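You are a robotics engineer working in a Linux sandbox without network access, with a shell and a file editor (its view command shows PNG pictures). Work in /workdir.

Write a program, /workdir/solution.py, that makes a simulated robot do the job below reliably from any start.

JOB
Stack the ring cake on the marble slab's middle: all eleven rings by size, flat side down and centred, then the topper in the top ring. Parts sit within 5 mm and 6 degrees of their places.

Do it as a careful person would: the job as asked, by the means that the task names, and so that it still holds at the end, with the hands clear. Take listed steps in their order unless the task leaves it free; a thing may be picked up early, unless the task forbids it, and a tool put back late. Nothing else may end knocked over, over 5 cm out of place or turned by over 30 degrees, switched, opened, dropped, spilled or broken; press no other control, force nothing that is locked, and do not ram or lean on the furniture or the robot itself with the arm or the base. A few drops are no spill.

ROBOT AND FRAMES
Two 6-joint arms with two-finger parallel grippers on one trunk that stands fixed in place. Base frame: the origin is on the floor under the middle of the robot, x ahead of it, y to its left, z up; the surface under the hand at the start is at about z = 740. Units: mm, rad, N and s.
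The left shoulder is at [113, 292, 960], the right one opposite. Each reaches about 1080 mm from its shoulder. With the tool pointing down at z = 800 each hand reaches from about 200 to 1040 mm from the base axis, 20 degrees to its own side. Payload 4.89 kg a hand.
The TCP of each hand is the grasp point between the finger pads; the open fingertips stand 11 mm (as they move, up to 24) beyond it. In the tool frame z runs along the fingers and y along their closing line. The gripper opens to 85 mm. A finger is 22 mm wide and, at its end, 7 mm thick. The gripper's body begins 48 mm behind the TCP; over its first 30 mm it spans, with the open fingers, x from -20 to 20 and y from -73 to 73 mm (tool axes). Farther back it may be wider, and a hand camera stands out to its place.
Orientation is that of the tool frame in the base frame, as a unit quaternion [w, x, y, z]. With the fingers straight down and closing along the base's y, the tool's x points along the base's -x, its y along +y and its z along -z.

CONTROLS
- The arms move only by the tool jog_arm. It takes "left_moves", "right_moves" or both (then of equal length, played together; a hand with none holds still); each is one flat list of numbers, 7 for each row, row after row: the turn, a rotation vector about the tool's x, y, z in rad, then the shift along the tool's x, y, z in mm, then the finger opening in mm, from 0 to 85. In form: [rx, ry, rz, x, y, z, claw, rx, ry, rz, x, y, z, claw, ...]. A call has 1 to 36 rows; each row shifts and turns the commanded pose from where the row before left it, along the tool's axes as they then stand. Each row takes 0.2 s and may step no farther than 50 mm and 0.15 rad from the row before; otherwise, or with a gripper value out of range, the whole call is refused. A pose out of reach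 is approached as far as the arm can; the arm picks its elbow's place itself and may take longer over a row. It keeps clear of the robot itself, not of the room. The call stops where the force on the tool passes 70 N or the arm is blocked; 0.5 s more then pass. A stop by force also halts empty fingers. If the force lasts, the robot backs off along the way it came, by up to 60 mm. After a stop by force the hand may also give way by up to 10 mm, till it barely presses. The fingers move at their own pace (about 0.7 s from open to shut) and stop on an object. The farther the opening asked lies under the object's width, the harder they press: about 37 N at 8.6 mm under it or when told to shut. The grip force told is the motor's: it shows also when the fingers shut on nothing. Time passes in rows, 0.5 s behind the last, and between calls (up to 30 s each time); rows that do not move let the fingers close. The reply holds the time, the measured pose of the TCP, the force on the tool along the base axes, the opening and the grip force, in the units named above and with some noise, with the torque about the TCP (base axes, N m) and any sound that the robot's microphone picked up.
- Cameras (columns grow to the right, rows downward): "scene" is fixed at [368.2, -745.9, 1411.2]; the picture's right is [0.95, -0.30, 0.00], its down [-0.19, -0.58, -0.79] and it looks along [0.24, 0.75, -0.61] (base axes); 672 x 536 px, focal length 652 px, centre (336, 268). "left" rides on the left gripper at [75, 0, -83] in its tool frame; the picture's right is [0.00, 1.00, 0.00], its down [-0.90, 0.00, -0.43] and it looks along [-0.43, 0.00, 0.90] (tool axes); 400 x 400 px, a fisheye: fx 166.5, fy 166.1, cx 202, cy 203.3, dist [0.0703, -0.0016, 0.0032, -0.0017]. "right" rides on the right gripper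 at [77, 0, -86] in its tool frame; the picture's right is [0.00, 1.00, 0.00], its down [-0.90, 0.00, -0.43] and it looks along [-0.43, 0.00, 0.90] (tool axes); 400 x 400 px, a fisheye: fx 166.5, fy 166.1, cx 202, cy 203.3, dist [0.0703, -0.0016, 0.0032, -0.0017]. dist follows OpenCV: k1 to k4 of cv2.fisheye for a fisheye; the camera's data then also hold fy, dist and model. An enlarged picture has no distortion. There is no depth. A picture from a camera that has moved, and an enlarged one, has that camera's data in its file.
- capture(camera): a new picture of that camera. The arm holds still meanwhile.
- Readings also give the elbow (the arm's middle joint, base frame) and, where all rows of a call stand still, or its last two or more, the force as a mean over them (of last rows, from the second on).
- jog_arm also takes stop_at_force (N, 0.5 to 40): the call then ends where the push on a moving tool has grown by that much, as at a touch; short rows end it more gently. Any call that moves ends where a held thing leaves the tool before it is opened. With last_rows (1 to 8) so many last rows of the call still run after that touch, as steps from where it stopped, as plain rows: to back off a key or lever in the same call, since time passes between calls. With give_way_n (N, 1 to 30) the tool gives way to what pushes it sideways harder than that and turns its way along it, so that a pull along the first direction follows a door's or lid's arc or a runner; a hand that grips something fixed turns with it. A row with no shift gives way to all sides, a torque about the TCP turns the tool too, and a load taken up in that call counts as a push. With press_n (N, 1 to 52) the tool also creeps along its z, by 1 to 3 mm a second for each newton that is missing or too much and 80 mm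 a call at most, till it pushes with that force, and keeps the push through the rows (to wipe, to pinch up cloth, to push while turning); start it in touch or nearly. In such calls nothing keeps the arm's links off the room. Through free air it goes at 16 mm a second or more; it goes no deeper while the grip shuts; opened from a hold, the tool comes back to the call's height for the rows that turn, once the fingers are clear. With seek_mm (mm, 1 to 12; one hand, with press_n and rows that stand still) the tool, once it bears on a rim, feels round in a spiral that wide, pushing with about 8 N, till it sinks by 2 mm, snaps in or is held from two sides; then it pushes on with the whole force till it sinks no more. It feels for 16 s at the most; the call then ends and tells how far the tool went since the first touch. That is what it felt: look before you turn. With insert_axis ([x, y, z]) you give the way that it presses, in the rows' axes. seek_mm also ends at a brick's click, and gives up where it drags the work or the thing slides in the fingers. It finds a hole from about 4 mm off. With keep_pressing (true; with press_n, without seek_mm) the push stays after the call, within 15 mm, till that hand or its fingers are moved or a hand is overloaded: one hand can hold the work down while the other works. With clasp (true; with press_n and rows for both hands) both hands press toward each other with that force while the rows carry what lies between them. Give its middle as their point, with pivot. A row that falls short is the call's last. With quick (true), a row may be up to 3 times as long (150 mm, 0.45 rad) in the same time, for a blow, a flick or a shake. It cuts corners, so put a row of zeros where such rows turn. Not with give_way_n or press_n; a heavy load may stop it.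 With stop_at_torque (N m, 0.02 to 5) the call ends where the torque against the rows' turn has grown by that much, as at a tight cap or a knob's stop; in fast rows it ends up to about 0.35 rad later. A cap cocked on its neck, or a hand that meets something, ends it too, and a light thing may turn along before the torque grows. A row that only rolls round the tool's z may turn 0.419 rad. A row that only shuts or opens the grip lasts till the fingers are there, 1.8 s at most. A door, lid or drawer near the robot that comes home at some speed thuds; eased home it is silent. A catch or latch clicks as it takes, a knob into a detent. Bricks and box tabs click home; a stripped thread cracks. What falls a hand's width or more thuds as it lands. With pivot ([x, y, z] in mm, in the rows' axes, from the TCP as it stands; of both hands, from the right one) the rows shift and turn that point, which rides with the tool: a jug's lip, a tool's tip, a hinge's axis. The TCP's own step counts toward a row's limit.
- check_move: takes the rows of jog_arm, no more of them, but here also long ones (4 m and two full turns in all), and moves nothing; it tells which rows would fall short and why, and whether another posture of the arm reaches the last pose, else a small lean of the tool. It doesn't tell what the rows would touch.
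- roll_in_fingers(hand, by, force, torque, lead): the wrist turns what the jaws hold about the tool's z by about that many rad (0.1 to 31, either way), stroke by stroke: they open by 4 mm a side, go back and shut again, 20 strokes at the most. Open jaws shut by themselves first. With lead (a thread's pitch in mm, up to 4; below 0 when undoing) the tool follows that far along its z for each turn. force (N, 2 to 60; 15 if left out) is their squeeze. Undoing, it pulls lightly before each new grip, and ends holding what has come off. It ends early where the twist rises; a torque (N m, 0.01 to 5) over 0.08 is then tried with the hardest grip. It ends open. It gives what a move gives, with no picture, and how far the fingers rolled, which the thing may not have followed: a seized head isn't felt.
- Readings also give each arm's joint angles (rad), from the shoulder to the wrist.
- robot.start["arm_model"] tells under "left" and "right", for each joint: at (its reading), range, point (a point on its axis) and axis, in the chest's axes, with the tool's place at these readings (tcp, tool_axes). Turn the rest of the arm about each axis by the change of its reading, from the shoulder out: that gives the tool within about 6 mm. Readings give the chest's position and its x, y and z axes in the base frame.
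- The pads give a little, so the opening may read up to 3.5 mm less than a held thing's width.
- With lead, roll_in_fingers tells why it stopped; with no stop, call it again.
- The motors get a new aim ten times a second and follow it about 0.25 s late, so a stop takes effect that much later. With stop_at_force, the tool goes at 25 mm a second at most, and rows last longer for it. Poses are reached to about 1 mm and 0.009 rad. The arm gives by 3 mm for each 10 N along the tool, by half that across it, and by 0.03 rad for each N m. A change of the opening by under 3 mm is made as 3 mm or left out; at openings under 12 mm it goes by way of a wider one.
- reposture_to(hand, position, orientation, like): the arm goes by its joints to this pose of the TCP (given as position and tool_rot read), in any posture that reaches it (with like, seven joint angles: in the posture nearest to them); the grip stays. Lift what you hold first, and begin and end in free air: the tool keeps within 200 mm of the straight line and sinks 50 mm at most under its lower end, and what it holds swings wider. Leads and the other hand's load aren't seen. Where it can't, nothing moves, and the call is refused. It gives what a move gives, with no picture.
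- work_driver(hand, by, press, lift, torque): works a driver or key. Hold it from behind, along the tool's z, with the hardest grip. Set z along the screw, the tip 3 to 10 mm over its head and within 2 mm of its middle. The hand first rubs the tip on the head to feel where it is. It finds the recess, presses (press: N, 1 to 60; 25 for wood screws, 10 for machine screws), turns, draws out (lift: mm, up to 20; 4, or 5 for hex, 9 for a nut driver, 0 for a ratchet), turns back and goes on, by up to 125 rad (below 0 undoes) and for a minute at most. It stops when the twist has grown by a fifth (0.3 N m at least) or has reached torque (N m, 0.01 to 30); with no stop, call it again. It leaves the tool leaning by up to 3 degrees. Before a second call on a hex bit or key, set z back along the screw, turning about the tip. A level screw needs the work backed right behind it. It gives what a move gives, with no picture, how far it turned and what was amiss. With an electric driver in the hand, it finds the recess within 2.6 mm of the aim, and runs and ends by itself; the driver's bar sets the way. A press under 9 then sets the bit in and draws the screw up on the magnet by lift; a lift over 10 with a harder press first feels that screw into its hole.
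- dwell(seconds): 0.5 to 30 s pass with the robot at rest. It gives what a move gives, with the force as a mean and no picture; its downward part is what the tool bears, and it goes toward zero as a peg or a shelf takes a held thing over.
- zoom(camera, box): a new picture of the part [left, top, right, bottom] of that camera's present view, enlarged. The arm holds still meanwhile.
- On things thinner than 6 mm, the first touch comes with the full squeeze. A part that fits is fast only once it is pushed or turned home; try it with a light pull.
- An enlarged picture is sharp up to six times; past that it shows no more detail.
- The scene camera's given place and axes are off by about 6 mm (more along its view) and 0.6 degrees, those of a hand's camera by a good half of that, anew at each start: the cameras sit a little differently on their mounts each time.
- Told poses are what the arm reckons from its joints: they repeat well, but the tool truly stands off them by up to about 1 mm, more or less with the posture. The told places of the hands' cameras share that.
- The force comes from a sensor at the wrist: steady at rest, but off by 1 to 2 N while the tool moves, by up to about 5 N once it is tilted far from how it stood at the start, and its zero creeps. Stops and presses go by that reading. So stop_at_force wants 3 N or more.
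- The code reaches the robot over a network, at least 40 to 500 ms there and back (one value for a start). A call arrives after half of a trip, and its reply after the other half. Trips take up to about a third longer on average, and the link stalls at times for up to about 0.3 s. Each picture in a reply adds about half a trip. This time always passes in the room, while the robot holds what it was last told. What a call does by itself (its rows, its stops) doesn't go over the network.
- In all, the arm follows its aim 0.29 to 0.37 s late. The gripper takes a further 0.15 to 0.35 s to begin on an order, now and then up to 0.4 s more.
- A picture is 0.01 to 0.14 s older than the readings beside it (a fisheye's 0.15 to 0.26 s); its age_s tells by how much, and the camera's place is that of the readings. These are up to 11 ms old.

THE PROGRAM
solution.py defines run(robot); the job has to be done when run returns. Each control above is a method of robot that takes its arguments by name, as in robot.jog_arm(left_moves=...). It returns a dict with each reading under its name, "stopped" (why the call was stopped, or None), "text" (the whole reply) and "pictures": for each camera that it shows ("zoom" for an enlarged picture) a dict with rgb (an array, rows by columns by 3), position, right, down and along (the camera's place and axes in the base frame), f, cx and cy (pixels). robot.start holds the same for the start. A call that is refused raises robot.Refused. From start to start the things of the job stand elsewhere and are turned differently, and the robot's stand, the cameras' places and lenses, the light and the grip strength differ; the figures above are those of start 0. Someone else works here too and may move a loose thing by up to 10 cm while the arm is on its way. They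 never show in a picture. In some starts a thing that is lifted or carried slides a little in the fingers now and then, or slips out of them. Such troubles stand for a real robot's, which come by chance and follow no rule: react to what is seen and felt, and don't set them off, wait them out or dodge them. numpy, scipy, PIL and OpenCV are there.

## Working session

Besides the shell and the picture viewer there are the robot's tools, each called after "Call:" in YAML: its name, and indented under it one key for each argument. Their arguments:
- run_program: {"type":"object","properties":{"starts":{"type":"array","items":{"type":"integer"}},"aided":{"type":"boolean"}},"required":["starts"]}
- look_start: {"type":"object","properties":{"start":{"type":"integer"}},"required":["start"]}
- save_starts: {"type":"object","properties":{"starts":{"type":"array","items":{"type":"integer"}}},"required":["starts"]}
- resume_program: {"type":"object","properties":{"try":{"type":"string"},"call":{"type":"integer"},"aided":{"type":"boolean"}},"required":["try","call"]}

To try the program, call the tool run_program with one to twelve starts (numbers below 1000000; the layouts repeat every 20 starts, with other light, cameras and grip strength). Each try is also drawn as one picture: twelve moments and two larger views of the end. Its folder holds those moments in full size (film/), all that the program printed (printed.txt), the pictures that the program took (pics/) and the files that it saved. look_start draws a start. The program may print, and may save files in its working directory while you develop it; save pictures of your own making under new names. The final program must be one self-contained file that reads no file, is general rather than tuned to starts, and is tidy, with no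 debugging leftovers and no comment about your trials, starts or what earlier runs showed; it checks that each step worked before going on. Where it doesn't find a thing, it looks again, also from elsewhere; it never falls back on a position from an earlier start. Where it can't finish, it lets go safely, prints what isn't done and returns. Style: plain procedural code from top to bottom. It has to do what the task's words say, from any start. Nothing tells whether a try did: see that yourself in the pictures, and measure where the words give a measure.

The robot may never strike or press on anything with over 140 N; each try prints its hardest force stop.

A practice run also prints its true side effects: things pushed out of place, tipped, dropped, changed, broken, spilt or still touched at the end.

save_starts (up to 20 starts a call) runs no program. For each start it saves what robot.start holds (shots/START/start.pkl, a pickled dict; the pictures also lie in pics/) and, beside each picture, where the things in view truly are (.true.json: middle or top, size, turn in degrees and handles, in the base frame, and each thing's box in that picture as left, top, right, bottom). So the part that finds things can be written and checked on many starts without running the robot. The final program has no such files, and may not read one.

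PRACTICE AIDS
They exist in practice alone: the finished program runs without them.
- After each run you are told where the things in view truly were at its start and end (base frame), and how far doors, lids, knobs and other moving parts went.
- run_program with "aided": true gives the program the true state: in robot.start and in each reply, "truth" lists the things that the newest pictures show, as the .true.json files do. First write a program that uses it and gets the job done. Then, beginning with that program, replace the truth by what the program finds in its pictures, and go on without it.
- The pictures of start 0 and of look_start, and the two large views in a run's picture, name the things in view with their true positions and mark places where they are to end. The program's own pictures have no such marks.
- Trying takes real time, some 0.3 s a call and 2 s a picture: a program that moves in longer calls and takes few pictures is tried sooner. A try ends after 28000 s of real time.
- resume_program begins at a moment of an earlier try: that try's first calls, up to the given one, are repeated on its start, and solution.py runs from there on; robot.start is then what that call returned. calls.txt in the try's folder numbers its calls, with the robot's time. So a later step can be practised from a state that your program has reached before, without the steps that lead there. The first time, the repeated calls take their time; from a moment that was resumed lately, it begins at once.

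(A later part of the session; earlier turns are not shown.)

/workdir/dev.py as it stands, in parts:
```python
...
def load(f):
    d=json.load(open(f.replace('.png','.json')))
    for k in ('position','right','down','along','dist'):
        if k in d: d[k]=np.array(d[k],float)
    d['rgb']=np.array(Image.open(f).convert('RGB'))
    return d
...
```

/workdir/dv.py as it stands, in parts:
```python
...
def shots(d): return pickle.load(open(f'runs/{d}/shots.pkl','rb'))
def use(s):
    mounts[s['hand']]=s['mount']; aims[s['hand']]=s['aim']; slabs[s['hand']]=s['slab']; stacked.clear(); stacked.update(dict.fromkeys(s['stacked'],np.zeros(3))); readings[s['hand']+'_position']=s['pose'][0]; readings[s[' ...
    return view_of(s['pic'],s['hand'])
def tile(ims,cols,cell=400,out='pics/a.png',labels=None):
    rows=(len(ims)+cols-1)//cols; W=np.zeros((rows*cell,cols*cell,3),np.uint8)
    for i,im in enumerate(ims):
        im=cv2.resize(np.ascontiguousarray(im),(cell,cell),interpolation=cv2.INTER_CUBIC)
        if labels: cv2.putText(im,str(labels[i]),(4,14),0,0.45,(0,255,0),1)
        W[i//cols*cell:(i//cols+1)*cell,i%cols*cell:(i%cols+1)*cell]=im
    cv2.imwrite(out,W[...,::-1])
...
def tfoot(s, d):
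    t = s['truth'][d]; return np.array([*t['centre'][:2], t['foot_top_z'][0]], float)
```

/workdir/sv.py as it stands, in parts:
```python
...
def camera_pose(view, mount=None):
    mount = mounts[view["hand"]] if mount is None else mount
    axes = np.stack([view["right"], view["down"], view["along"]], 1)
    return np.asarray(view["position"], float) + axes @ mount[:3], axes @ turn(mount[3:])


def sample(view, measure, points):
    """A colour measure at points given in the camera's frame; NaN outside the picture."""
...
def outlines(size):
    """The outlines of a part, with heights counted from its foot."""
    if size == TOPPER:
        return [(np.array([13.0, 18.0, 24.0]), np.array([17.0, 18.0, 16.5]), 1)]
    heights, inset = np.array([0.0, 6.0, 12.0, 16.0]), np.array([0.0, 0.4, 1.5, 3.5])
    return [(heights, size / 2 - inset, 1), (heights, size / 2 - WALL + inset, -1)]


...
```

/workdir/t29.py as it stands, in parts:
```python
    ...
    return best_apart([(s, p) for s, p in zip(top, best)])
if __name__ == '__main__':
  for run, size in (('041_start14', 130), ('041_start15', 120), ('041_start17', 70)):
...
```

View /workdir/pics/a.png

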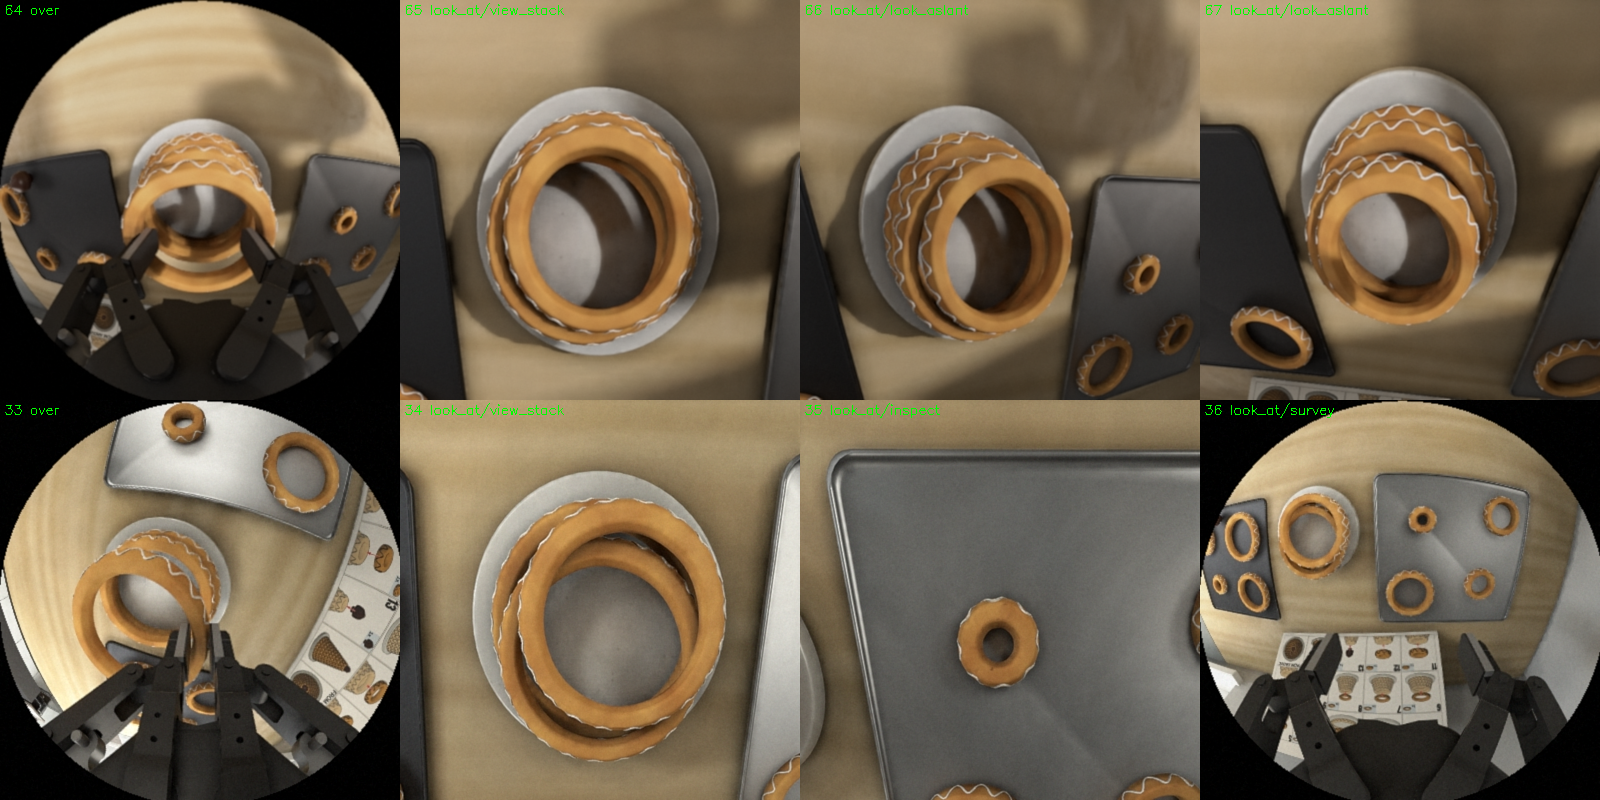

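```bash
cd /workdir && cat > t42.py <<'E'
import pickle,glob,numpy as np,os,sys
np.set_printoptions(precision=1,suppress=True,linewidth=200)
RINGS=(150,140,130,120,110,100,90,80,70,60,50)
tot=0
for f in sorted(glob.glob('runs/0*/shots.pkl')):
    r=f.split('/')[1]
    if int(r[:3])<int(sys.argv[1]): continue
    try: S=pickle.load(open(f,'rb'))
    except Exception as e: continue
    if not S or 'truth' not in S[0]: continue
    for i in range(len(S)-1):
        s,t=S[i],S[i+1]
        if s['tag']=='over' and 'marble' in s['truth']:
            tot+=1
            m=np.array(s['truth']['marble']['centre'],float)
            for d in s['stacked']:
                if d in s['truth'] and d in t['truth']:
                    a,b=np.array(s['truth'][d]['centre'],float),np.array(t['truth'][d]['centre'],float)
                    if np.linalg.norm(a-b)>2.5 or abs(s['truth'][d]['yaw']-t['truth'][d]['yaw'])>2.5:
                        n=len(s['stacked']); top=RINGS[n] if n<11 else 36
                        print(r,i,'placing',top,'w',s['w'],'moved',d,a-m,b-m,'yaw',s['truth'][d]['yaw'],t['truth'][d]['yaw'],'| top',np.array(s['truth'][top]['centre'])-m,s['truth'][top]['yaw'],'t',s['truth'][top]['tilt'],np.array(t['truth'][top]['centre'])-m,t['truth'][top]['yaw'])
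print(tot)
E
python3 t42.py 10
```

```text
018_start1 28 placing 120 w 13.3 moved 140 [-81.  -8.  23.] [-91.  -5.  21.] yaw 130.0 126.0 | top [-86. -10.  95.] -152.0 t 1 [-94.  -7.  41.] -148.0
018_start1 33 placing 110 w 13.7 moved 140 [-91.  -5.  21.] [-107.   -8.   19.] yaw 126.0 127.0 | top [-86. -11. 111.] -112.0 t 1 [-126.   -7.   47.] -109.0
018_start1 33 placing 110 w 13.7 moved 130 [-9.  4. 39.] [-11.   3.  37.] yaw 165.0 165.0 | top [-86. -11. 111.] -112.0 t 1 [-126.   -7.   47.] -109.0
018_start1 33 placing 110 w 13.7 moved 120 [-94.  -7.  41.] [-109.  -11.   39.] yaw -148.0 -147.0 | top [-86. -11. 111.] -112.0 t 1 [-126.   -7.   47.] -109.0
018_start1 38 placing 100 w 14.1 moved 130 [-11.   3.  37.] [-9.  5. 37.] yaw 165.0 164.0 | top [  1.   0. 125.] -70.0 t 1 [-11.   4.  35.] -81.0
018_start1 38 placing 100 w 14.1 moved 110 [-126.   -7.   47.] [-128.  -10.   46.] yaw -109.0 -111.0 | top [  1.   0. 125.] -70.0 t 1 [-11.   4.  35.] -81.0
018_start1 59 placing 70 w 62.5 moved 80 [-4. 15. 49.] [-4. 18. 49.] yaw 19.0 18.0 | top [  0.  -1. 173.] 58.0 t 0 [ 90. -40.  12.] 64.0
018_start1 67 placing 60 w 51.1 moved 90 [-79. -14.  80.] [-73. -16.  79.] yaw -33.0 -30.0 | top [-86. -12. 192.] 92.0 t 0 [-71. -16.  84.] 109.0
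024_start2 93 placing 36 w 35.6 moved 50 [  0.   1. 177.] [  1.  -2. 176.] yaw 119.0 120.0 | top [  1.  -3. 225.] 90.0 t 1 [  1.  -3. 197.] 89.0
033_start5 65 placing 90 w 48.9 moved 110 [ 4. -4. 80.] [  9. -14.  78.] yaw -108.0 -109.0 | top [  0.   0. 143.] -32.0 t 1 [  0.  -9. 112.] -33.0
033_start5 65 placing 90 w 48.9 moved 100 [ 2. -2. 97.] [  7. -11.  95.] yaw -68.0 -69.0 | top [  0.   0. 143.] -32.0 t 1 [  0.  -9. 112.] -33.0
033_start5 86 placing 60 w 53.6 moved 80 [  2.  -1. 130.] [  4.  -4. 129.] yaw 13.0 12.0 | top [  0.   1. 191.] 88.0 t 0 [  0.   1. 163.] 86.0
033_start5 86 placing 60 w 53.6 moved 70 [ -1.  -2. 146.] [  2.  -6. 145.] yaw 48.0 48.0 | top [  0.   1. 191.] 88.0 t 0 [  0.   1. 163.] 86.0
033_start5 91 placing 50 w 45.2 moved 60 [  0.   1. 163.] [  1.  -3. 162.] yaw 86.0 87.0 | top [ -1.   0. 207.] 130.0 t 0 [  0.  -1. 179.] 130.0
033_start5 98 placing 36 w 35.1 moved 50 [  0.  -1. 179.] [  3.  -6. 178.] yaw 130.0 127.0 | top [  0.   1. 225.] 88.0 t 1 [  6.  -8. 195.] 84.0
036_start6 50 placing 140 w 14.1 moved 150 [ 4.  1. 54.] [ 7.  1. 17.] yaw 83.0 83.0 | top [21.  3. 71.] 122.0 t 8 [ 9.  0. 33.] 121.0
041_start16 84 placing 140 w 14.4 moved 150 [-21. 120.  11.] [-22. 130.  10.] yaw 106.0 107.0 | top [-1. -2. 38.] 139.0 t 20 [ 0. -6. 17.] 138.0
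043_start15 292 placing 36 w 35.3 moved 50 [  2.  -1. 176.] [  2.   4. 176.] yaw 129.0 131.0 | top [  4.   0. 221.] -130.0 t 138 [  4.   1. 198.] -140.0
047_start107 64 placing 120 w 80.4 moved 130 [ 1.  0. 49.] [ 7. -9. 49.] yaw 171.0 162.0 | top [ 0.  1. 94.] -148.0 t 1 [ 0.  2. 65.] -148.0
047_start109 33 placing 130 w 14.0 moved 140 [-1. -1. 33.] [19.  2. 33.] yaw 124.0 139.0 | top [  1.   0. 109.] 170.0 t 2 [-2. 14. 49.] 148.0
421
```

```bash
cd /workdir && head -c 1500 runs/047_start107/calls.txt; ls runs | awk -F_ '{print $1}' | uniq -c | tr '\n' ' '; du -sh runs
```

```text
1 2.3 s jog_arm
2 5.3 s jog_arm
3 5.4 s capture
4 9.3 s jog_arm
5 9.4 s zoom
6 13.2 s jog_arm
7 13.4 s zoom
8 17.2 s jog_arm
9 17.3 s zoom
10 21.3 s jog_arm
11 21.4 s capture
12 23.8 s jog_arm
13 28.0 s jog_arm
14 28.1 s capture
15 31.9 s jog_arm
16 32.1 s zoom
17 35.9 s jog_arm
18 36.0 s zoom
19 39.8 s jog_arm
20 40.0 s zoom
21 43.8 s jog_arm
22 43.9 s capture
23 47.5 s jog_arm
24 47.5 s zoom
25 50.7 s jog_arm
26 50.8 s zoom
27 53.8 s jog_arm
28 54.0 s zoom
29 58.3 s jog_arm
30 58.4 s capture
31 59.6 s jog_arm
32 62.5 s jog_arm
33 64.1 s jog_arm
34 66.2 s jog_arm
35 67.3 s dwell
36 68.5 s dwell
37 69.6 s dwell
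38 70.7 s dwell
39 73.2 s jog_arm
40 74.3 s dwell
41 75.5 s dwell
42 76.6 s dwell
43 77.7 s dwell
44 80.0 s jog_arm
45 80.2 s capture
46 86.5 s jog_arm
47 86.6 s capture
48 90.9 s jog_arm
49 93.5 s jog_arm
50 97.0 s jog_arm
51 97.1 s zoom
52 100.0 s jog_arm
53 100.1 s zoom
54 103.1 s jog_arm
55 103.2 s zoom
56 107.8 s jog_arm
57 111.3 s jog_arm
58 111.4 s zoom
59 114.6 s jog_arm
60 114.7 s zoom
61 117.7 s jog_arm
62 117.8 s zoom
63 122.2 s jog_arm
64 122.3 s capture
65 123.4 s jog_arm
66 126.5 s jog_arm
67 127.8 s jog_arm
68 130.0 s jog_arm
69 131.1 s dwell
70 132.2 s dwell
71 133.3 s dwell
72 134.4 s dwell
73 136.8 s jog_arm
74 137.9 s dwell
75 139.0 s dwell
76 140.2 s dwell
77 141.2 s dwell
78 143.6 s jog_arm
79 143.7 s capture
80 149.7 s jog_arm
81 149.8 s capture
82 153.9 s jog_arm
83 156.5 s jog_arm
84 159.9 s jog_arm
85 160.0 s zoom
86 162.7 s jog_arm
87 162.8 s       1 002       1 003       1 004       1 005       1 006       1 007       1 008       1 009       1 010       6 011       3 012       3 013       2 014       4 015       2 016       6 017       1 018       4 019       1 020       1 021       1 022       3 023       2 024       3 025       2 026       1 027       1 028       2 029       1 030       2 031       2 032       4 033       4 034       1 035       3 036       3 037       3 038       5 039       6 040       4 041       6 042       4 043       1 044       1 045       1 046      10 047 5.4G	runs
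```

```bash
cd /workdir && cat > t43.py <<'E'
from dv import *
import sys
ims=[];lab=[]
for r,n in (('047_start107',9),('047_start101',10),('047_start104',5)):
    S=shots(r)
    k=[i for i,s in enumerate(S) if len(s['stacked'])==n and s['tag'].endswith('view_stack')][-1]
    for i in range(k,k+3): ims.append(S[i]['pic']['rgb']); lab.append('%s %d'%(r,i)); print(S[i]['pic']['rgb'].shape, S[i]['pic']['f'])
tile(ims,3,520,labels=lab)
E
python3 t43.py
```

```text
(400, 400, 3) 471.8
(400, 400, 3) 292.0
(400, 400, 3) 292.0
(400, 400, 3) 471.8
(400, 400, 3) 292.0
(400, 400, 3) 292.0
(400, 400, 3) 471.8
(400, 400, 3) 292.0
(400, 400, 3) 292.0
```

View /workdir/pics/a.png

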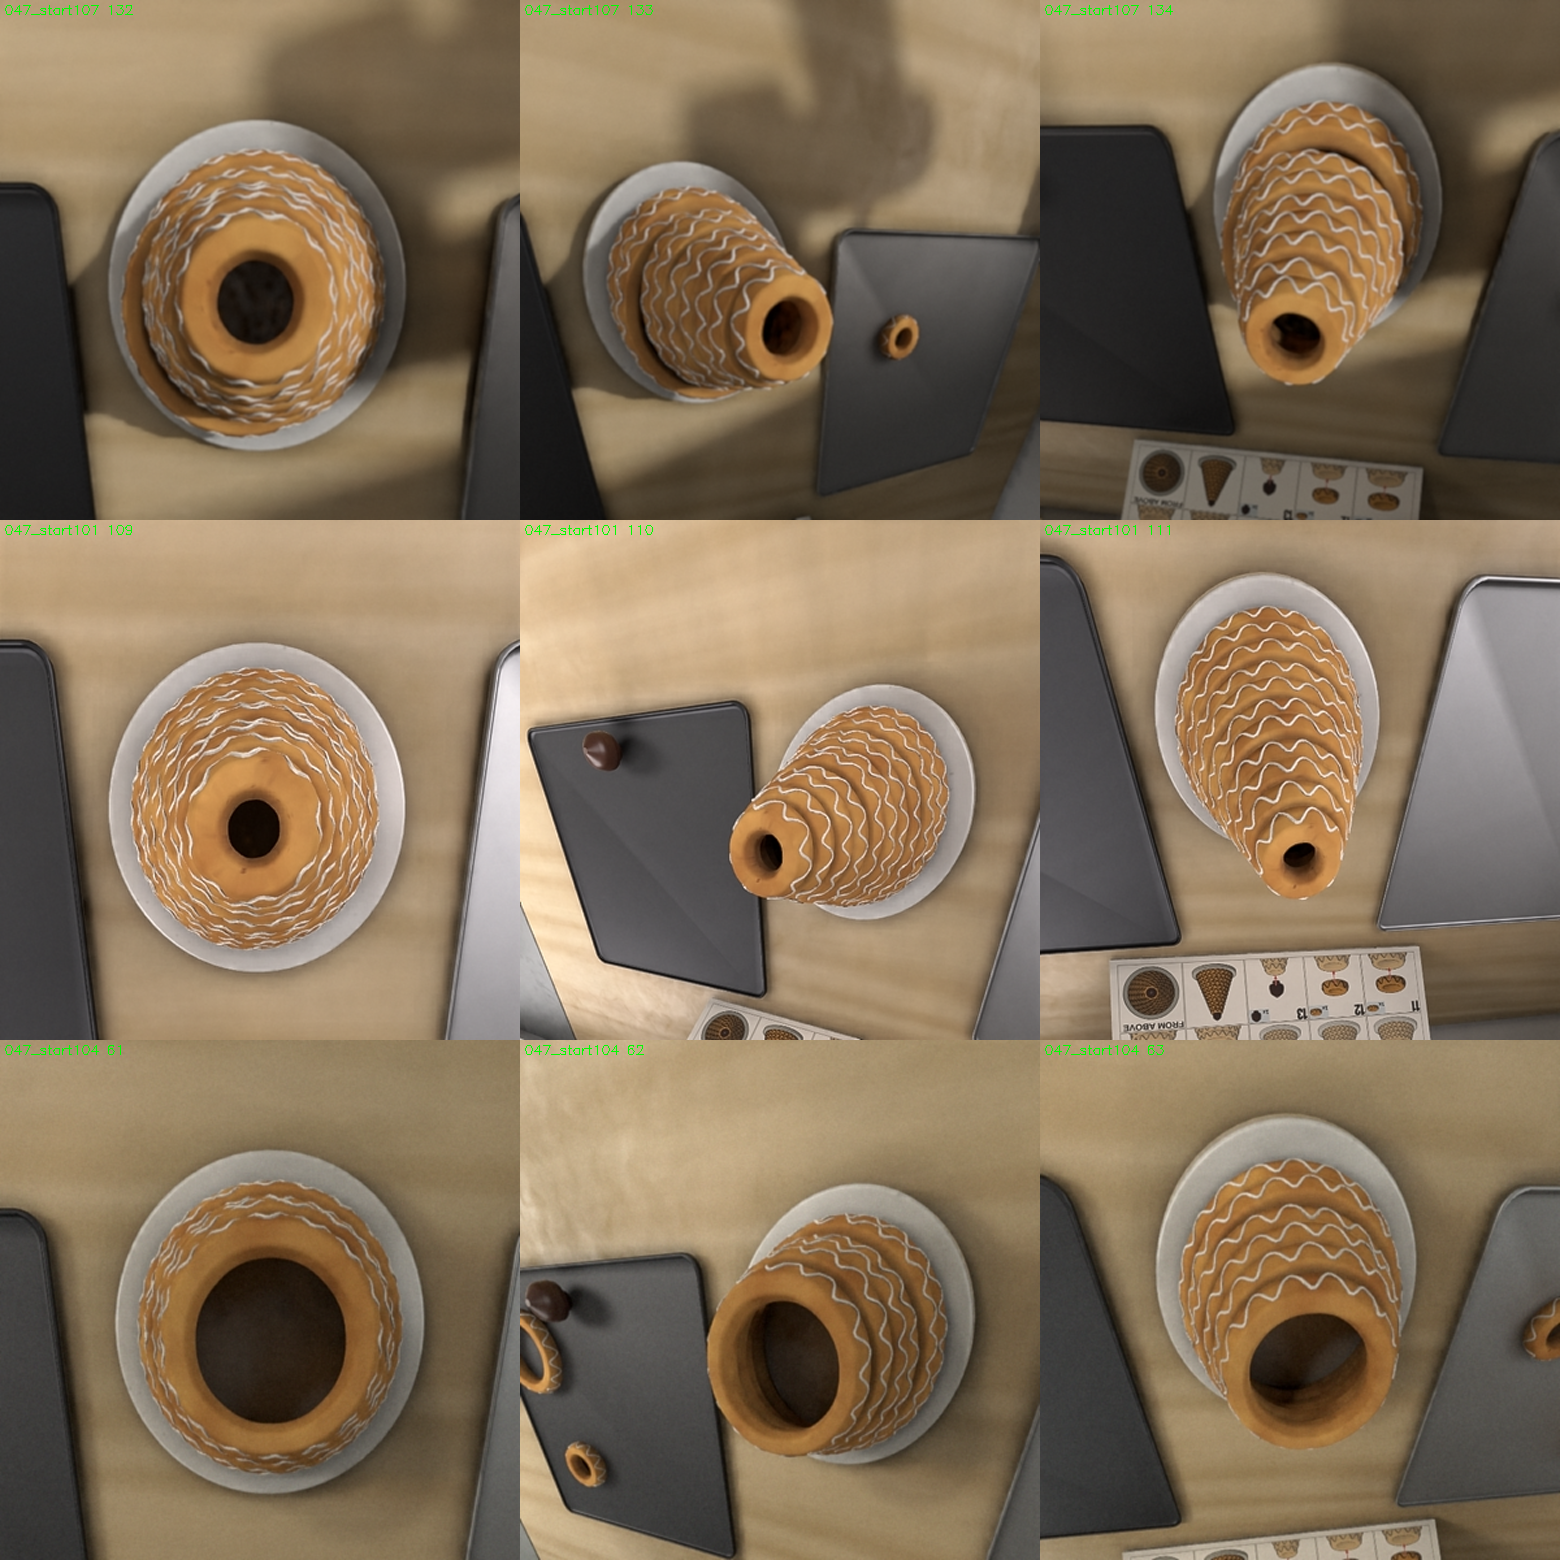

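```bash
cd /workdir && cat > t44.py <<'E'
from dv import *
import sys
rows=[]
for r in ('047_start101','047_start103'):
  S=shots(r)
  k=[i for i,s in enumerate(S) if len(s['stacked'])==10 and s['tag'].endswith('view_stack')][-1]
  s=S[k+2]; v=use(s); eye,ax=camera_pose(v)
  rgb=np.asarray(v['rgb'],np.float32); v['white']=rgb[...,2]/(rgb[...,0]+20)
  for d in RINGS:
    foot=tfoot(s,d); foot[:2]=foot[:2]-np.array(s['truth']['marble']['centre'][:2])+s['slab'][:2]; foot[2]=758+16*RINGS.index(d)
    a0=np.arctan2(*(eye-foot)[1::-1])
    a=a0+np.linspace(-1.3,1.3,700); h=np.linspace(18,-2,40)
    rr=d/2-np.interp(h,[0,6,12,16],[0,.4,1.5,3.5])+0.5
    P=foot+np.stack([rr[:,None]*np.cos(a),rr[:,None]*np.sin(a),h[:,None]+0*a],2)
    im=np.nan_to_num(sample(v,'white',(P-eye)@ax))
    rows.append(im)
    # spectrum
    w=np.clip(im-np.median(im),0,None)**2; hh=(w*h[:,None]).sum(0)/w.sum(0).clip(1e-6)
    sp=[(abs(((hh-hh.mean())*np.exp(-1j*n*(a-np.radians(s['truth'][d]['yaw'])))).mean())*2,n,np.angle(((hh-hh.mean())*np.exp(-1j*n*(a-np.radians(s['truth'][d]['yaw'])))).mean())) for n in range(5,40)]
    print(r,d,'amp %.1f n %d ph %.2f'%max(sp),'mean %.1f'%hh.mean(),s['truth'][d]['yaw'])
im=np.hstack([np.vstack(rows[:11]),np.vstack(rows[11:])])
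cv2.imwrite('pics/a.png',cv2.resize(np.clip(im*255,0,255).astype(np.uint8),None,fx=1,fy=2))
E
python3 t44.py
```

```text
047_start101 150 amp 1.2 n 8 ph 0.32 mean 2.0 90.0
047_start101 140 amp 4.1 n 22 ph -1.44 mean 6.8 131.0
047_start101 130 amp 5.8 n 20 ph -1.64 mean 6.4 170.0
047_start101 120 amp 5.5 n 19 ph -1.39 mean 6.2 -150.0
047_start101 110 amp 5.3 n 17 ph -1.41 mean 7.3 -110.0
047_start101 100 amp 4.1 n 16 ph -1.72 mean 8.0 -71.0
047_start101 90 amp 5.6 n 14 ph -1.44 mean 6.8 -30.0
047_start101 80 amp 4.7 n 13 ph -1.44 mean 8.1 10.0
047_start101 70 amp 5.4 n 11 ph -1.21 mean 6.5 49.0
047_start101 60 amp 5.6 n 10 ph -1.67 mean 6.6 90.0
047_start101 50 amp 4.9 n 9 ph -2.18 mean 8.1 131.0
047_start103 150 amp 4.0 n 23 ph -1.49 mean 3.0 93.0
047_start103 140 amp 2.7 n 22 ph -0.91 mean 12.9 129.0
047_start103 130 amp 5.2 n 20 ph -1.71 mean 4.8 174.0
047_start103 120 amp 5.7 n 19 ph -1.63 mean 5.3 -151.0
047_start103 110 amp 3.8 n 17 ph -1.35 mean 7.3 -113.0
047_start103 100 amp 4.8 n 16 ph -1.29 mean 6.3 -68.0
047_start103 90 amp 5.4 n 14 ph -1.62 mean 6.9 -32.0
047_start103 80 amp 5.5 n 13 ph -1.45 mean 5.8 13.0
047_start103 70 amp 5.2 n 11 ph -1.74 mean 7.6 52.0
047_start103 60 amp 4.7 n 10 ph -1.33 mean 7.2 89.0
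047_start103 50 amp 5.4 n 8 ph -1.33 mean 6.6 133.0
```

View /workdir/pics/a.png

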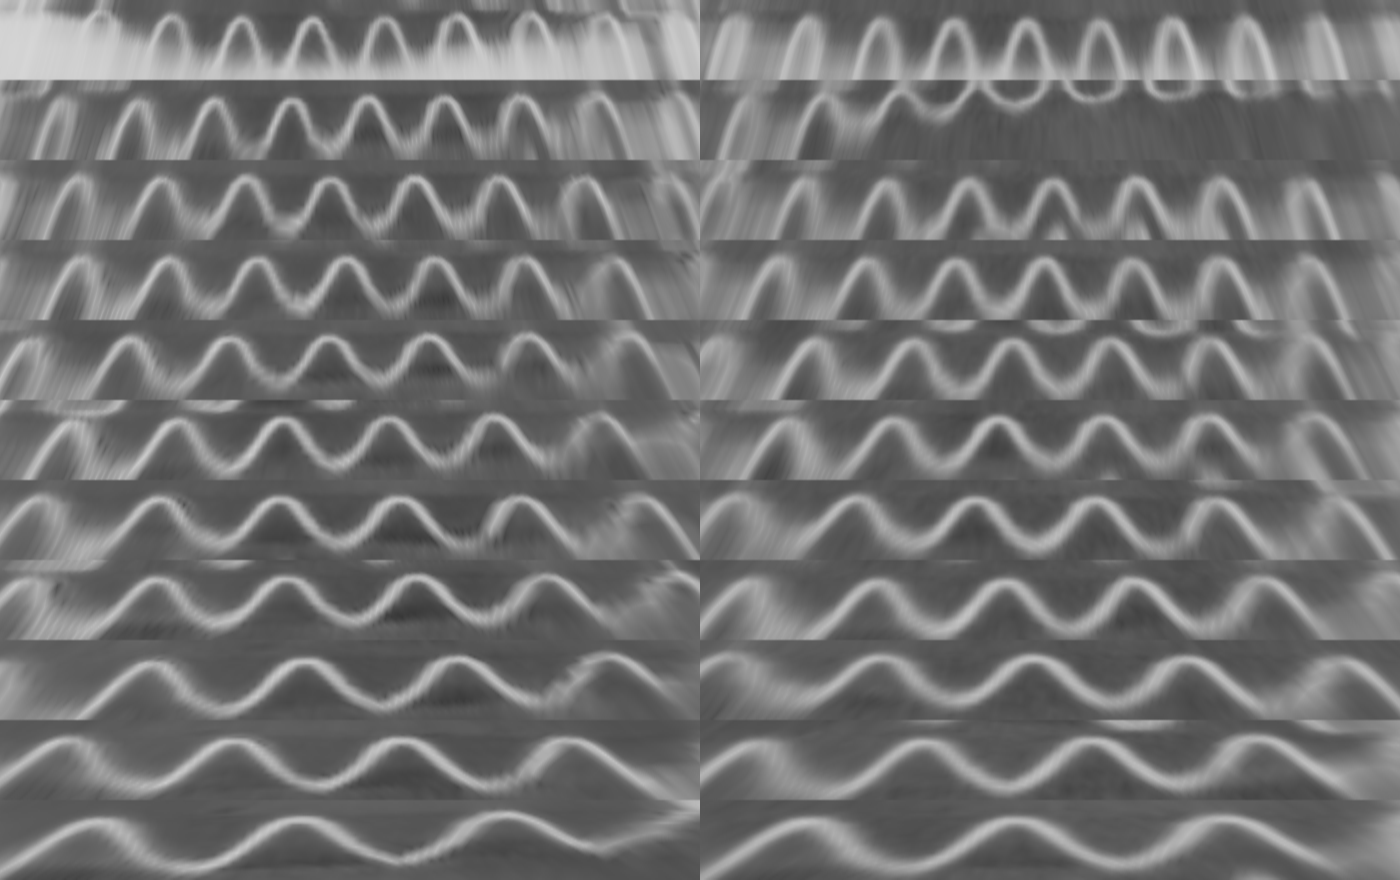

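```bash
cd /workdir && cat > t45.py <<'E'
from dv import *
import sys
from scipy.optimize import minimize
def prep(v):
    v['icing']=cv2.morphologyEx(v['pale'],cv2.MORPH_TOPHAT,np.ones((7,7)))
    return v
def curve(d,n,a,ph,h0,A,c):
    h=h0+A*np.sin(n*a+ph); r=d/2-np.interp(h,[0,6,12,16],[0,.4,1.5,3.5])+c
    return np.stack([r*np.cos(a),r*np.sin(a),h],-1)
def score(views,d,n,foot,ph,h0,A,c):
    t=0
    for v in views:
        eye,ax=camera_pose(v); a=np.arctan2(*(eye-foot)[1::-1])+np.linspace(-1.1,1.1,150)
        t+=np.nan_to_num(sample(v,'icing',((foot+curve(d,n,a,ph,h0,A,c)-eye)@ax)[None])).mean()
    return t/len(views)
res={}
for r in ('047_start101','047_start103','047_start105','047_start106'):
  S=shots(r)
  k=[i for i,s in enumerate(S) if len(s['stacked'])==10 and s['tag'].endswith('view_stack')][-1]
  s=S[k+2]; views=[prep(use(S[k+j])) for j in (1,2)]
  for d in RINGS:
    foot=tfoot(s,d); foot[:2]=foot[:2]-np.array(s['truth']['marble']['centre'][:2])+s['slab'][:2]; foot[2]=758+16*RINGS.index(d)
    n0=round(.15*d+.75); out=[]
    for n in (n0-1,n0,n0+1):
        f=lambda x:-score(views,d,n,foot+[x[0],x[1],0],*x[2:])
        x0=min(([dx,dy,ph,8,5,.5] for ph in np.arange(12)*np.pi/6 for dx in(-2,0,2) for dy in (-2,0,2)),key=f)
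        o=minimize(f,x0,method='Nelder-Mead',options=dict(initial_simplex=np.vstack([x0,x0+np.diag([1,1,.3,1,1,.5])]),maxfev=300))
        out.append((-o.fun,n,o.x))
    b=max(out,key=lambda o:o[0]); print(r,d,n0,b[1],['%.3f'%o[0] for o in out],b[2],'ph %.2f'%((b[2][2]+b[1]*np.radians(s['truth'][d]['yaw'])+np.pi)%(2*np.pi)-np.pi))
E
python3 t45.py
```

```text
047_start101 150 23 22 ['0.091', '0.073', '0.055'] [-2.  -1.6  0.1 24.5 10.3 -3.5] ph -3.02
047_start101 140 22 22 ['0.088', '0.098', '0.080'] [-1.   0.3  0.1  8.   5.8  0. ] ph 0.11
047_start101 130 20 20 ['0.092', '0.115', '0.089'] [-0.6 -0.3  3.4  8.7  5.3  0.4] ph -0.08
047_start101 120 19 19 ['0.099', '0.127', '0.102'] [-0.7 -0.2  5.9  8.7  5.3  0.4] ph 0.13
047_start101 110 17 17 ['0.101', '0.129', '0.100'] [-0.4  0.2  1.2  8.7  5.2  0.4] ph -0.03
047_start101 100 16 16 ['0.104', '0.134', '0.106'] [-0.7  0.2  0.9  8.9  5.1  0.6] ph -0.11
047_start101 90 14 14 ['0.106', '0.140', '0.106'] [-0.5 -0.3  1.1  8.7  5.2  0.5] ph 0.09
047_start101 80 13 13 ['0.113', '0.148', '0.115'] [-0.5  0.2  4.   9.1  5.1  0.6] ph -0.04
047_start101 70 11 11 ['0.114', '0.150', '0.108'] [-1.2  0.3  3.2  8.9  5.1  0.5] ph 0.07
047_start101 60 10 10 ['0.118', '0.156', '0.112'] [-1.1 -0.4  3.1  9.2  5.   0.7] ph -0.07
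047_start101 50 8 8 ['0.120', '0.149', '0.106'] [-1.7  0.5  0.6  9.6  5.   0.1] ph 0.04
047_start103 150 23 23 ['0.065', '0.079', '0.061'] [-1.2  2.1  4.7 14.4  1.6 -5.6] ph -1.99
047_start103 140 22 22 ['0.094', '0.104', '0.085'] [-0.3  3.2  0.7  9.2  4.9 -1.2] ph -0.03
047_start103 130 20 21 ['0.086', '0.081', '0.090'] [-2.3 -1.8  0.   8.2  5.5  0.4] ph 0.99
047_start103 120 19 19 ['0.096', '0.124', '0.101'] [-0.5  0.   6.   7.3  6.1  0.6] ph -0.13
047_start103 110 17 17 ['0.102', '0.131', '0.105'] [-0.7  0.3  2.2  8.   5.5  0.7] ph 0.07
047_start103 100 16 16 ['0.107', '0.135', '0.104'] [-0.4  0.7  0.1  7.7  5.6  0.4] ph -0.02
047_start103 90 14 14 ['0.108', '0.139', '0.112'] [-0.4 -0.2  1.5  8.1  5.5  0.7] ph -0.02
047_start103 80 13 13 ['0.115', '0.147', '0.116'] [-0.9  0.4  3.2  8.   5.5  0.6] ph -0.10
047_start103 70 11 11 ['0.114', '0.147', '0.115'] [-0.1 -0.2  2.5  8.1  5.4  0.7] ph -0.09
047_start103 60 10 10 ['0.115', '0.150', '0.113'] [-0.9  0.6  3.3  8.1  5.4  0.6] ph 0.02
047_start103 50 8 8 ['0.119', '0.151', '0.113'] [-0.8  0.6  0.3  7.9  5.6  0.5] ph -0.01
047_start105 150 23 24 ['0.042', '0.040', '0.058'] [ 6.9  2.2  1.1  3.6  8.1 -3.7] ph -0.18
047_start105 140 22 22 ['0.072', '0.085', '0.071'] [0.4 0.3 1.6 7.8 5.9 0.3] ph 0.05
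047_start105 130 20 20 ['0.087', '0.106', '0.093'] [-0.2 -0.2  3.2  8.7  5.3  0.6] ph 0.07
047_start105 120 19 19 ['0.089', '0.116', '0.093'] [ 0.7 -0.1  0.2  8.2  5.4  0.7] ph 0.06
047_start105 110 17 17 ['0.092', '0.118', '0.093'] [0.4 0.1 1.8 8.8 5.1 0.7] ph -0.02
047_start105 100 16 16 ['0.101', '0.127', '0.098'] [0.4 0.2 0.5 8.  5.4 0.4] ph 0.08
047_start105 90 14 14 ['0.103', '0.131', '0.108'] [ 0.4 -0.4  0.7  8.   5.5  0.5] ph -0.06
047_start105 80 13 13 ['0.106', '0.137', '0.109'] [-0.2 -0.4  4.   8.2  5.5  0.5] ph -0.03
047_start105 70 11 11 ['0.111', '0.140', '0.109'] [0.4 0.1 3.3 7.9 5.5 0.3] ph -0.04
047_start105 60 10 10 ['0.112', '0.147', '0.109'] [-0.2 -0.5  3.5  8.2  5.4  0.4] ph -0.02
047_start105 50 8 8 ['0.113', '0.145', '0.107'] [ 0.5 -0.2  0.7  8.1  5.4  0.5] ph -0.04
047_start106 150 23 24 ['0.058', '0.015', '0.060'] [ 8.5 -4.3  5.7 11.7  5.2 -5.7] ph -1.47
047_start106 140 22 22 ['0.073', '0.087', '0.072'] [-1.  -0.5  0.5  3.6  8.  -1. ] ph 0.16
047_start106 130 20 20 ['0.089', '0.101', '0.083'] [-3.1 -0.5  4.1  9.6  4.6 -0.7] ph -0.09
047_start106 120 19 19 ['0.090', '0.110', '0.090'] [-0.9 -0.4  5.7  8.5  5.3  0.7] ph 0.28
047_start106 110 17 17 ['0.097', '0.118', '0.096'] [-0.4 -0.5  1.2  7.7  5.8  0.5] ph 0.28
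047_start106 100 16 16 ['0.101', '0.123', '0.101'] [-0.7  0.1  0.6  7.9  5.6  0.5] ph 0.13
047_start106 90 14 14 ['0.107', '0.130', '0.106'] [-0.6  0.1  2.1  8.   5.5  0.5] ph 0.03
047_start106 80 13 13 ['0.107', '0.134', '0.107'] [-1.  -0.6  0.9  8.4  5.3  0.7] ph 0.03
047_start106 70 11 11 ['0.109', '0.135', '0.100'] [-0.3  0.1  3.6  8.2  5.3  0.6] ph 0.06
047_start106 60 10 10 ['0.116', '0.143', '0.111'] [-0.6 -0.1  3.6  8.3  5.3  0.6] ph 0.14
047_start106 50 8 8 ['0.113', '0.139', '0.105'] [-1.3 -0.6  1.1  8.3  5.4  0.2] ph -0.02
```

```bash
cd /workdir && cat > t46.py <<'E'
from dv import *
import sys,glob,time
def prep(v):
    v['icing']=cv2.morphologyEx(v['pale'],cv2.MORPH_TOPHAT,np.ones((7,7)))
    return v
def fit_icing(views,size,foot,n=None):
    waves=n or round(.15*size+.75)
    steps=np.arange(-8,8.1,1.0)
    shifts=np.stack([g.ravel() for g in np.meshgrid(steps,steps,[0])],1)
    score=0
    for view in views:
        eye,axes=camera_pose(view)
        a=np.arctan2(*(eye-foot)[1::-1])+np.linspace(-1.1,1.1,100)
        h=8.3+5.4*np.sin(waves*a+np.arange(12)[:,None]*np.pi/6)
        r=np.interp(h,*outlines(size)[0][:2])+0.5
        pts=(np.stack([r*np.cos(a),r*np.sin(a),h],-1)+foot-eye)@axes+(shifts@axes)[:,None,None]
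        score=score+np.nan_to_num(sample(view,'icing',pts.reshape(-1,100,3))).mean(1).reshape(-1,12)/len(views)
    c=score.max(1)-score.mean(1)
    c2=score.max(1)-np.median(score)
    k=c.argmax(); k2=c2.argmax()
    return shifts[k],c[k],shifts[k2],c2[k2]
if __name__=='__main__':
  out=[]
  for f in sorted(sum([glob.glob('runs/%s*/shots.pkl'%p) for p in sys.argv[1:]],[])):
    r=f.split('/')[1]; S=shots(r)
    for i in range(len(S)-2):
        if S[i]['tag'].endswith('view_stack') and S[i+1]['tag'].endswith('aslant') and S[i+2]['tag'].endswith('aslant'):
            s=S[i+2]; views=[prep(use(S[i+j])) for j in (1,2)]
            for k,d in enumerate(s['stacked']):
                if d not in s['truth']: continue
                true=np.subtract(s['truth'][d]['centre'],s['truth']['marble']['centre'])
                foot=s['slab']+[0,0,16*k]
                res=fit_icing(views,d,foot,24 if d==150 else None)
                out.append((r,i,d,len(s['stacked']),true,*res))
    pickle.dump(out,open('icing.pkl','wb'))
E
time python3 t46.py 047
cat > t47.py <<'E'
import pickle,numpy as np
np.set_printoptions(precision=1,suppress=True,linewidth=200)
O=pickle.load(open('icing.pkl','rb'))
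for m in (5,7):
  print('method',m)
  for d in (150,140,130,120,110,100,90,80,70,60,50):
    o=[x for x in O if x[2]==d and np.linalg.norm(x[4][:2])<5]
    e=np.array([np.linalg.norm((x[m]-x[4])[:2]) for x in o]); c=np.array([x[m+1] for x in o])*1000
    print(d,len(o),'err',np.percentile(e,[50,90,99,100]),'contrast',np.percentile(c,[0,1,10,50]))
  for x in O:
    if np.linalg.norm(x[4][:2])>=5: print(x[:5],x[m],'%.0f'%(x[m+1]*1000))
E
python3 t47.py
```

```text
method 5
150 125 err [ 7.   8.8 10.5 10.6] contrast [ 8.1  8.6 11.2 13.9]
140 95 err [1.  2.2 3.6 3.6] contrast [26.1 27.6 33.7 47.4]
130 90 err [1.  1.4 2.2 2.2] contrast [30.  32.5 37.7 51.7]
120 88 err [1.  1.4 2.  2.2] contrast [38.  40.9 47.6 57.4]
110 75 err [1.  1.4 1.4 1.4] contrast [44.7 45.6 49.7 61.2]
100 65 err [1.  1.4 2.1 2.2] contrast [45.5 46.4 56.7 63.7]
90 53 err [1.  1.4 1.4 1.4] contrast [48.7 51.1 58.6 70.7]
80 42 err [1.  1.4 1.4 1.4] contrast [54.2 55.6 63.1 71. ]
70 32 err [1.  1.4 1.4 1.4] contrast [58.  59.2 66.3 74.7]
60 21 err [1.  1.4 1.4 1.4] contrast [58.7 60.2 71.8 77.6]
50 10 err [1.  1.5 1.9 2. ] contrast [67.5 67.6 68.6 75.4]
('047_start107', 65, 130, 3, array([ 7., -9., 49.])) [ 6. -8.  0.] 31
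('047_start107', 74, 130, 4, array([ 7., -9., 49.])) [ 6. -8.  0.] 26
('047_start107', 87, 130, 4, array([ 7., -9., 49.])) [ 2. -8.  0.] 24
('047_start107', 96, 130, 5, array([ 7., -9., 49.])) [ 2. -8.  0.] 24
('047_start107', 105, 130, 6, array([ 7., -9., 49.])) [ 6. -8.  0.] 23
('047_start107', 114, 130, 7, array([ 7., -9., 49.])) [ 3. -7.  0.] 24
('047_start107', 123, 130, 8, array([ 7., -9., 49.])) [ 2. -7.  0.] 24
('047_start107', 132, 130, 9, array([ 7., -9., 49.])) [ 8. -2.  0.] 21
('047_start107', 141, 130, 10, array([ 7., -9., 49.])) [8. 3. 0.] 26
('047_start107', 150, 130, 11, array([ 7., -9., 49.])) [ 8. -2.  0.] 22
('047_start109', 44, 140, 2, array([19.,  2., 33.])) [-6.  4.  0.] 14
('047_start109', 53, 140, 3, array([19.,  2., 33.])) [-6.  4.  0.] 14
('047_start109', 67, 140, 4, array([19.,  2., 33.])) [-6.  3.  0.] 15
('047_start109', 73, 140, 3, array([19.,  2., 33.])) [-6.  4.  0.] 14
('047_start109', 92, 140, 4, array([19.,  2., 33.])) [6. 0. 0.] 14
('047_start109', 98, 140, 3, array([19.,  2., 33.])) [-6.  4.  0.] 14
('047_start109', 117, 140, 4, array([19.,  2., 33.])) [-6.  4.  0.] 14
('047_start109', 131, 140, 5, array([19.,  2., 33.])) [5. 5. 0.] 15
('047_start109', 140, 140, 6, array([19.,  2., 32.])) [6. 0. 0.] 15
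('047_start109', 143, 140, 6, array([19.,  2., 32.])) [6. 0. 0.] 14
('047_start109', 146, 140, 6, array([19.,  2., 32.])) [6. 1. 0.] 16
('047_start109', 155, 140, 7, array([19.,  2., 32.])) [4. 3. 0.] 15
('047_start109', 164, 140, 8, array([19.,  2., 32.])) [4. 4. 0.] 15
('047_start109', 173, 140, 9, array([19.,  2., 32.])) [6. 0. 0.] 14
('047_start109', 186, 140, 10, array([19.,  2., 32.])) [4. 3. 0.] 14
('047_start109', 195, 140, 11, array([19.,  2., 32.])) [6. 0. 0.] 14
method 7
150 125 err [ 8.1 10.  10.3 10.6] contrast [20.6 21.3 25.3 34.4]
140 95 err [1.  2.2 3.6 3.6] contrast [46.9 48.3 55.7 74.2]
130 90 err [1.  1.4 2.2 2.2] contrast [41.3 42.4 56.1 76.4]
120 88 err [1.  1.4 2.  2. ] contrast [52.3 57.  64.8 79.1]
110 75 err [0.  1.  1.4 1.4] contrast [61.3 62.2 65.3 81.9]
100 65 err [1.  1.4 2.1 2.2] contrast [61.2 61.2 73.7 82.6]
90 53 err [1.  1.4 1.4 1.4] contrast [61.3 63.5 72.6 87.7]
80 42 err [1.  1.4 1.4 1.4] contrast [69.6 72.3 80.4 91.6]
70 32 err [1.  1.  1.4 1.4] contrast [71.8 74.8 83.3 93.3]
60 21 err [1.  1.4 1.4 1.4] contrast [76.1 78.5 89.3 98.7]
50 10 err [1.  1.  1.4 1.4] contrast [91.9 91.9 92.1 96.7]
('047_start107', 65, 130, 3, array([ 7., -9., 49.])) [ 6. -8.  0.] 50
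('047_start107', 74, 130, 4, array([ 7., -9., 49.])) [ 6. -8.  0.] 44
('047_start107', 87, 130, 4, array([ 7., -9., 49.])) [ 3. -7.  0.] 48
('047_start107', 96, 130, 5, array([ 7., -9., 49.])) [ 4. -7.  0.] 47
('047_start107', 105, 130, 6, array([ 7., -9., 49.])) [ 7. -8.  0.] 41
('047_start107', 114, 130, 7, array([ 7., -9., 49.])) [ 3. -7.  0.] 47
('047_start107', 123, 130, 8, array([ 7., -9., 49.])) [ 3. -6.  0.] 43
('047_start107', 132, 130, 9, array([ 7., -9., 49.])) [ 7. -8.  0.] 38
('047_start107', 141, 130, 10, array([ 7., -9., 49.])) [8. 3. 0.] 42
('047_start107', 150, 130, 11, array([ 7., -9., 49.])) [ 8. -2.  0.] 37
('047_start109', 44, 140, 2, array([19.,  2., 33.])) [ 8. -1.  0.] 28
('047_start109', 53, 140, 3, array([19.,  2., 33.])) [ 7. -1.  0.] 29
('047_start109', 67, 140, 4, array([19.,  2., 33.])) [ 7. -1.  0.] 31
('047_start109', 73, 140, 3, array([19.,  2., 33.])) [ 7. -1.  0.] 30
('047_start109', 92, 140, 4, array([19.,  2., 33.])) [ 7. -1.  0.] 31
('047_start109', 98, 140, 3, array([19.,  2., 33.])) [ 7. -2.  0.] 29
('047_start109', 117, 140, 4, array([19.,  2., 33.])) [ 7. -1.  0.] 30
('047_start109', 131, 140, 5, array([19.,  2., 33.])) [ 1. -8.  0.] 36
('047_start109', 140, 140, 6, array([19.,  2., 32.])) [6. 0. 0.] 33
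('047_start109', 143, 140, 6, array([19.,  2., 32.])) [ 6. -1.  0.] 32
('047_start109', 146, 140, 6, array([19.,  2., 32.])) [6. 0. 0.] 33
('047_start109', 155, 140, 7, array([19.,  2., 32.])) [5. 1. 0.] 38
('047_start109', 164, 140, 8, array([19.,  2., 32.])) [5. 1. 0.] 38
('047_start109', 173, 140, 9, array([19.,  2., 32.])) [ 6. -1.  0.] 36
('047_start109', 186, 140, 10, array([19.,  2., 32.])) [5. 1. 0.] 38
('047_start109', 195, 140, 11, array([19.,  2., 32.])) [ 7. -1.  0.] 36
real	0m13.004s
user	0m13.263s
sys	0m0.959s
```

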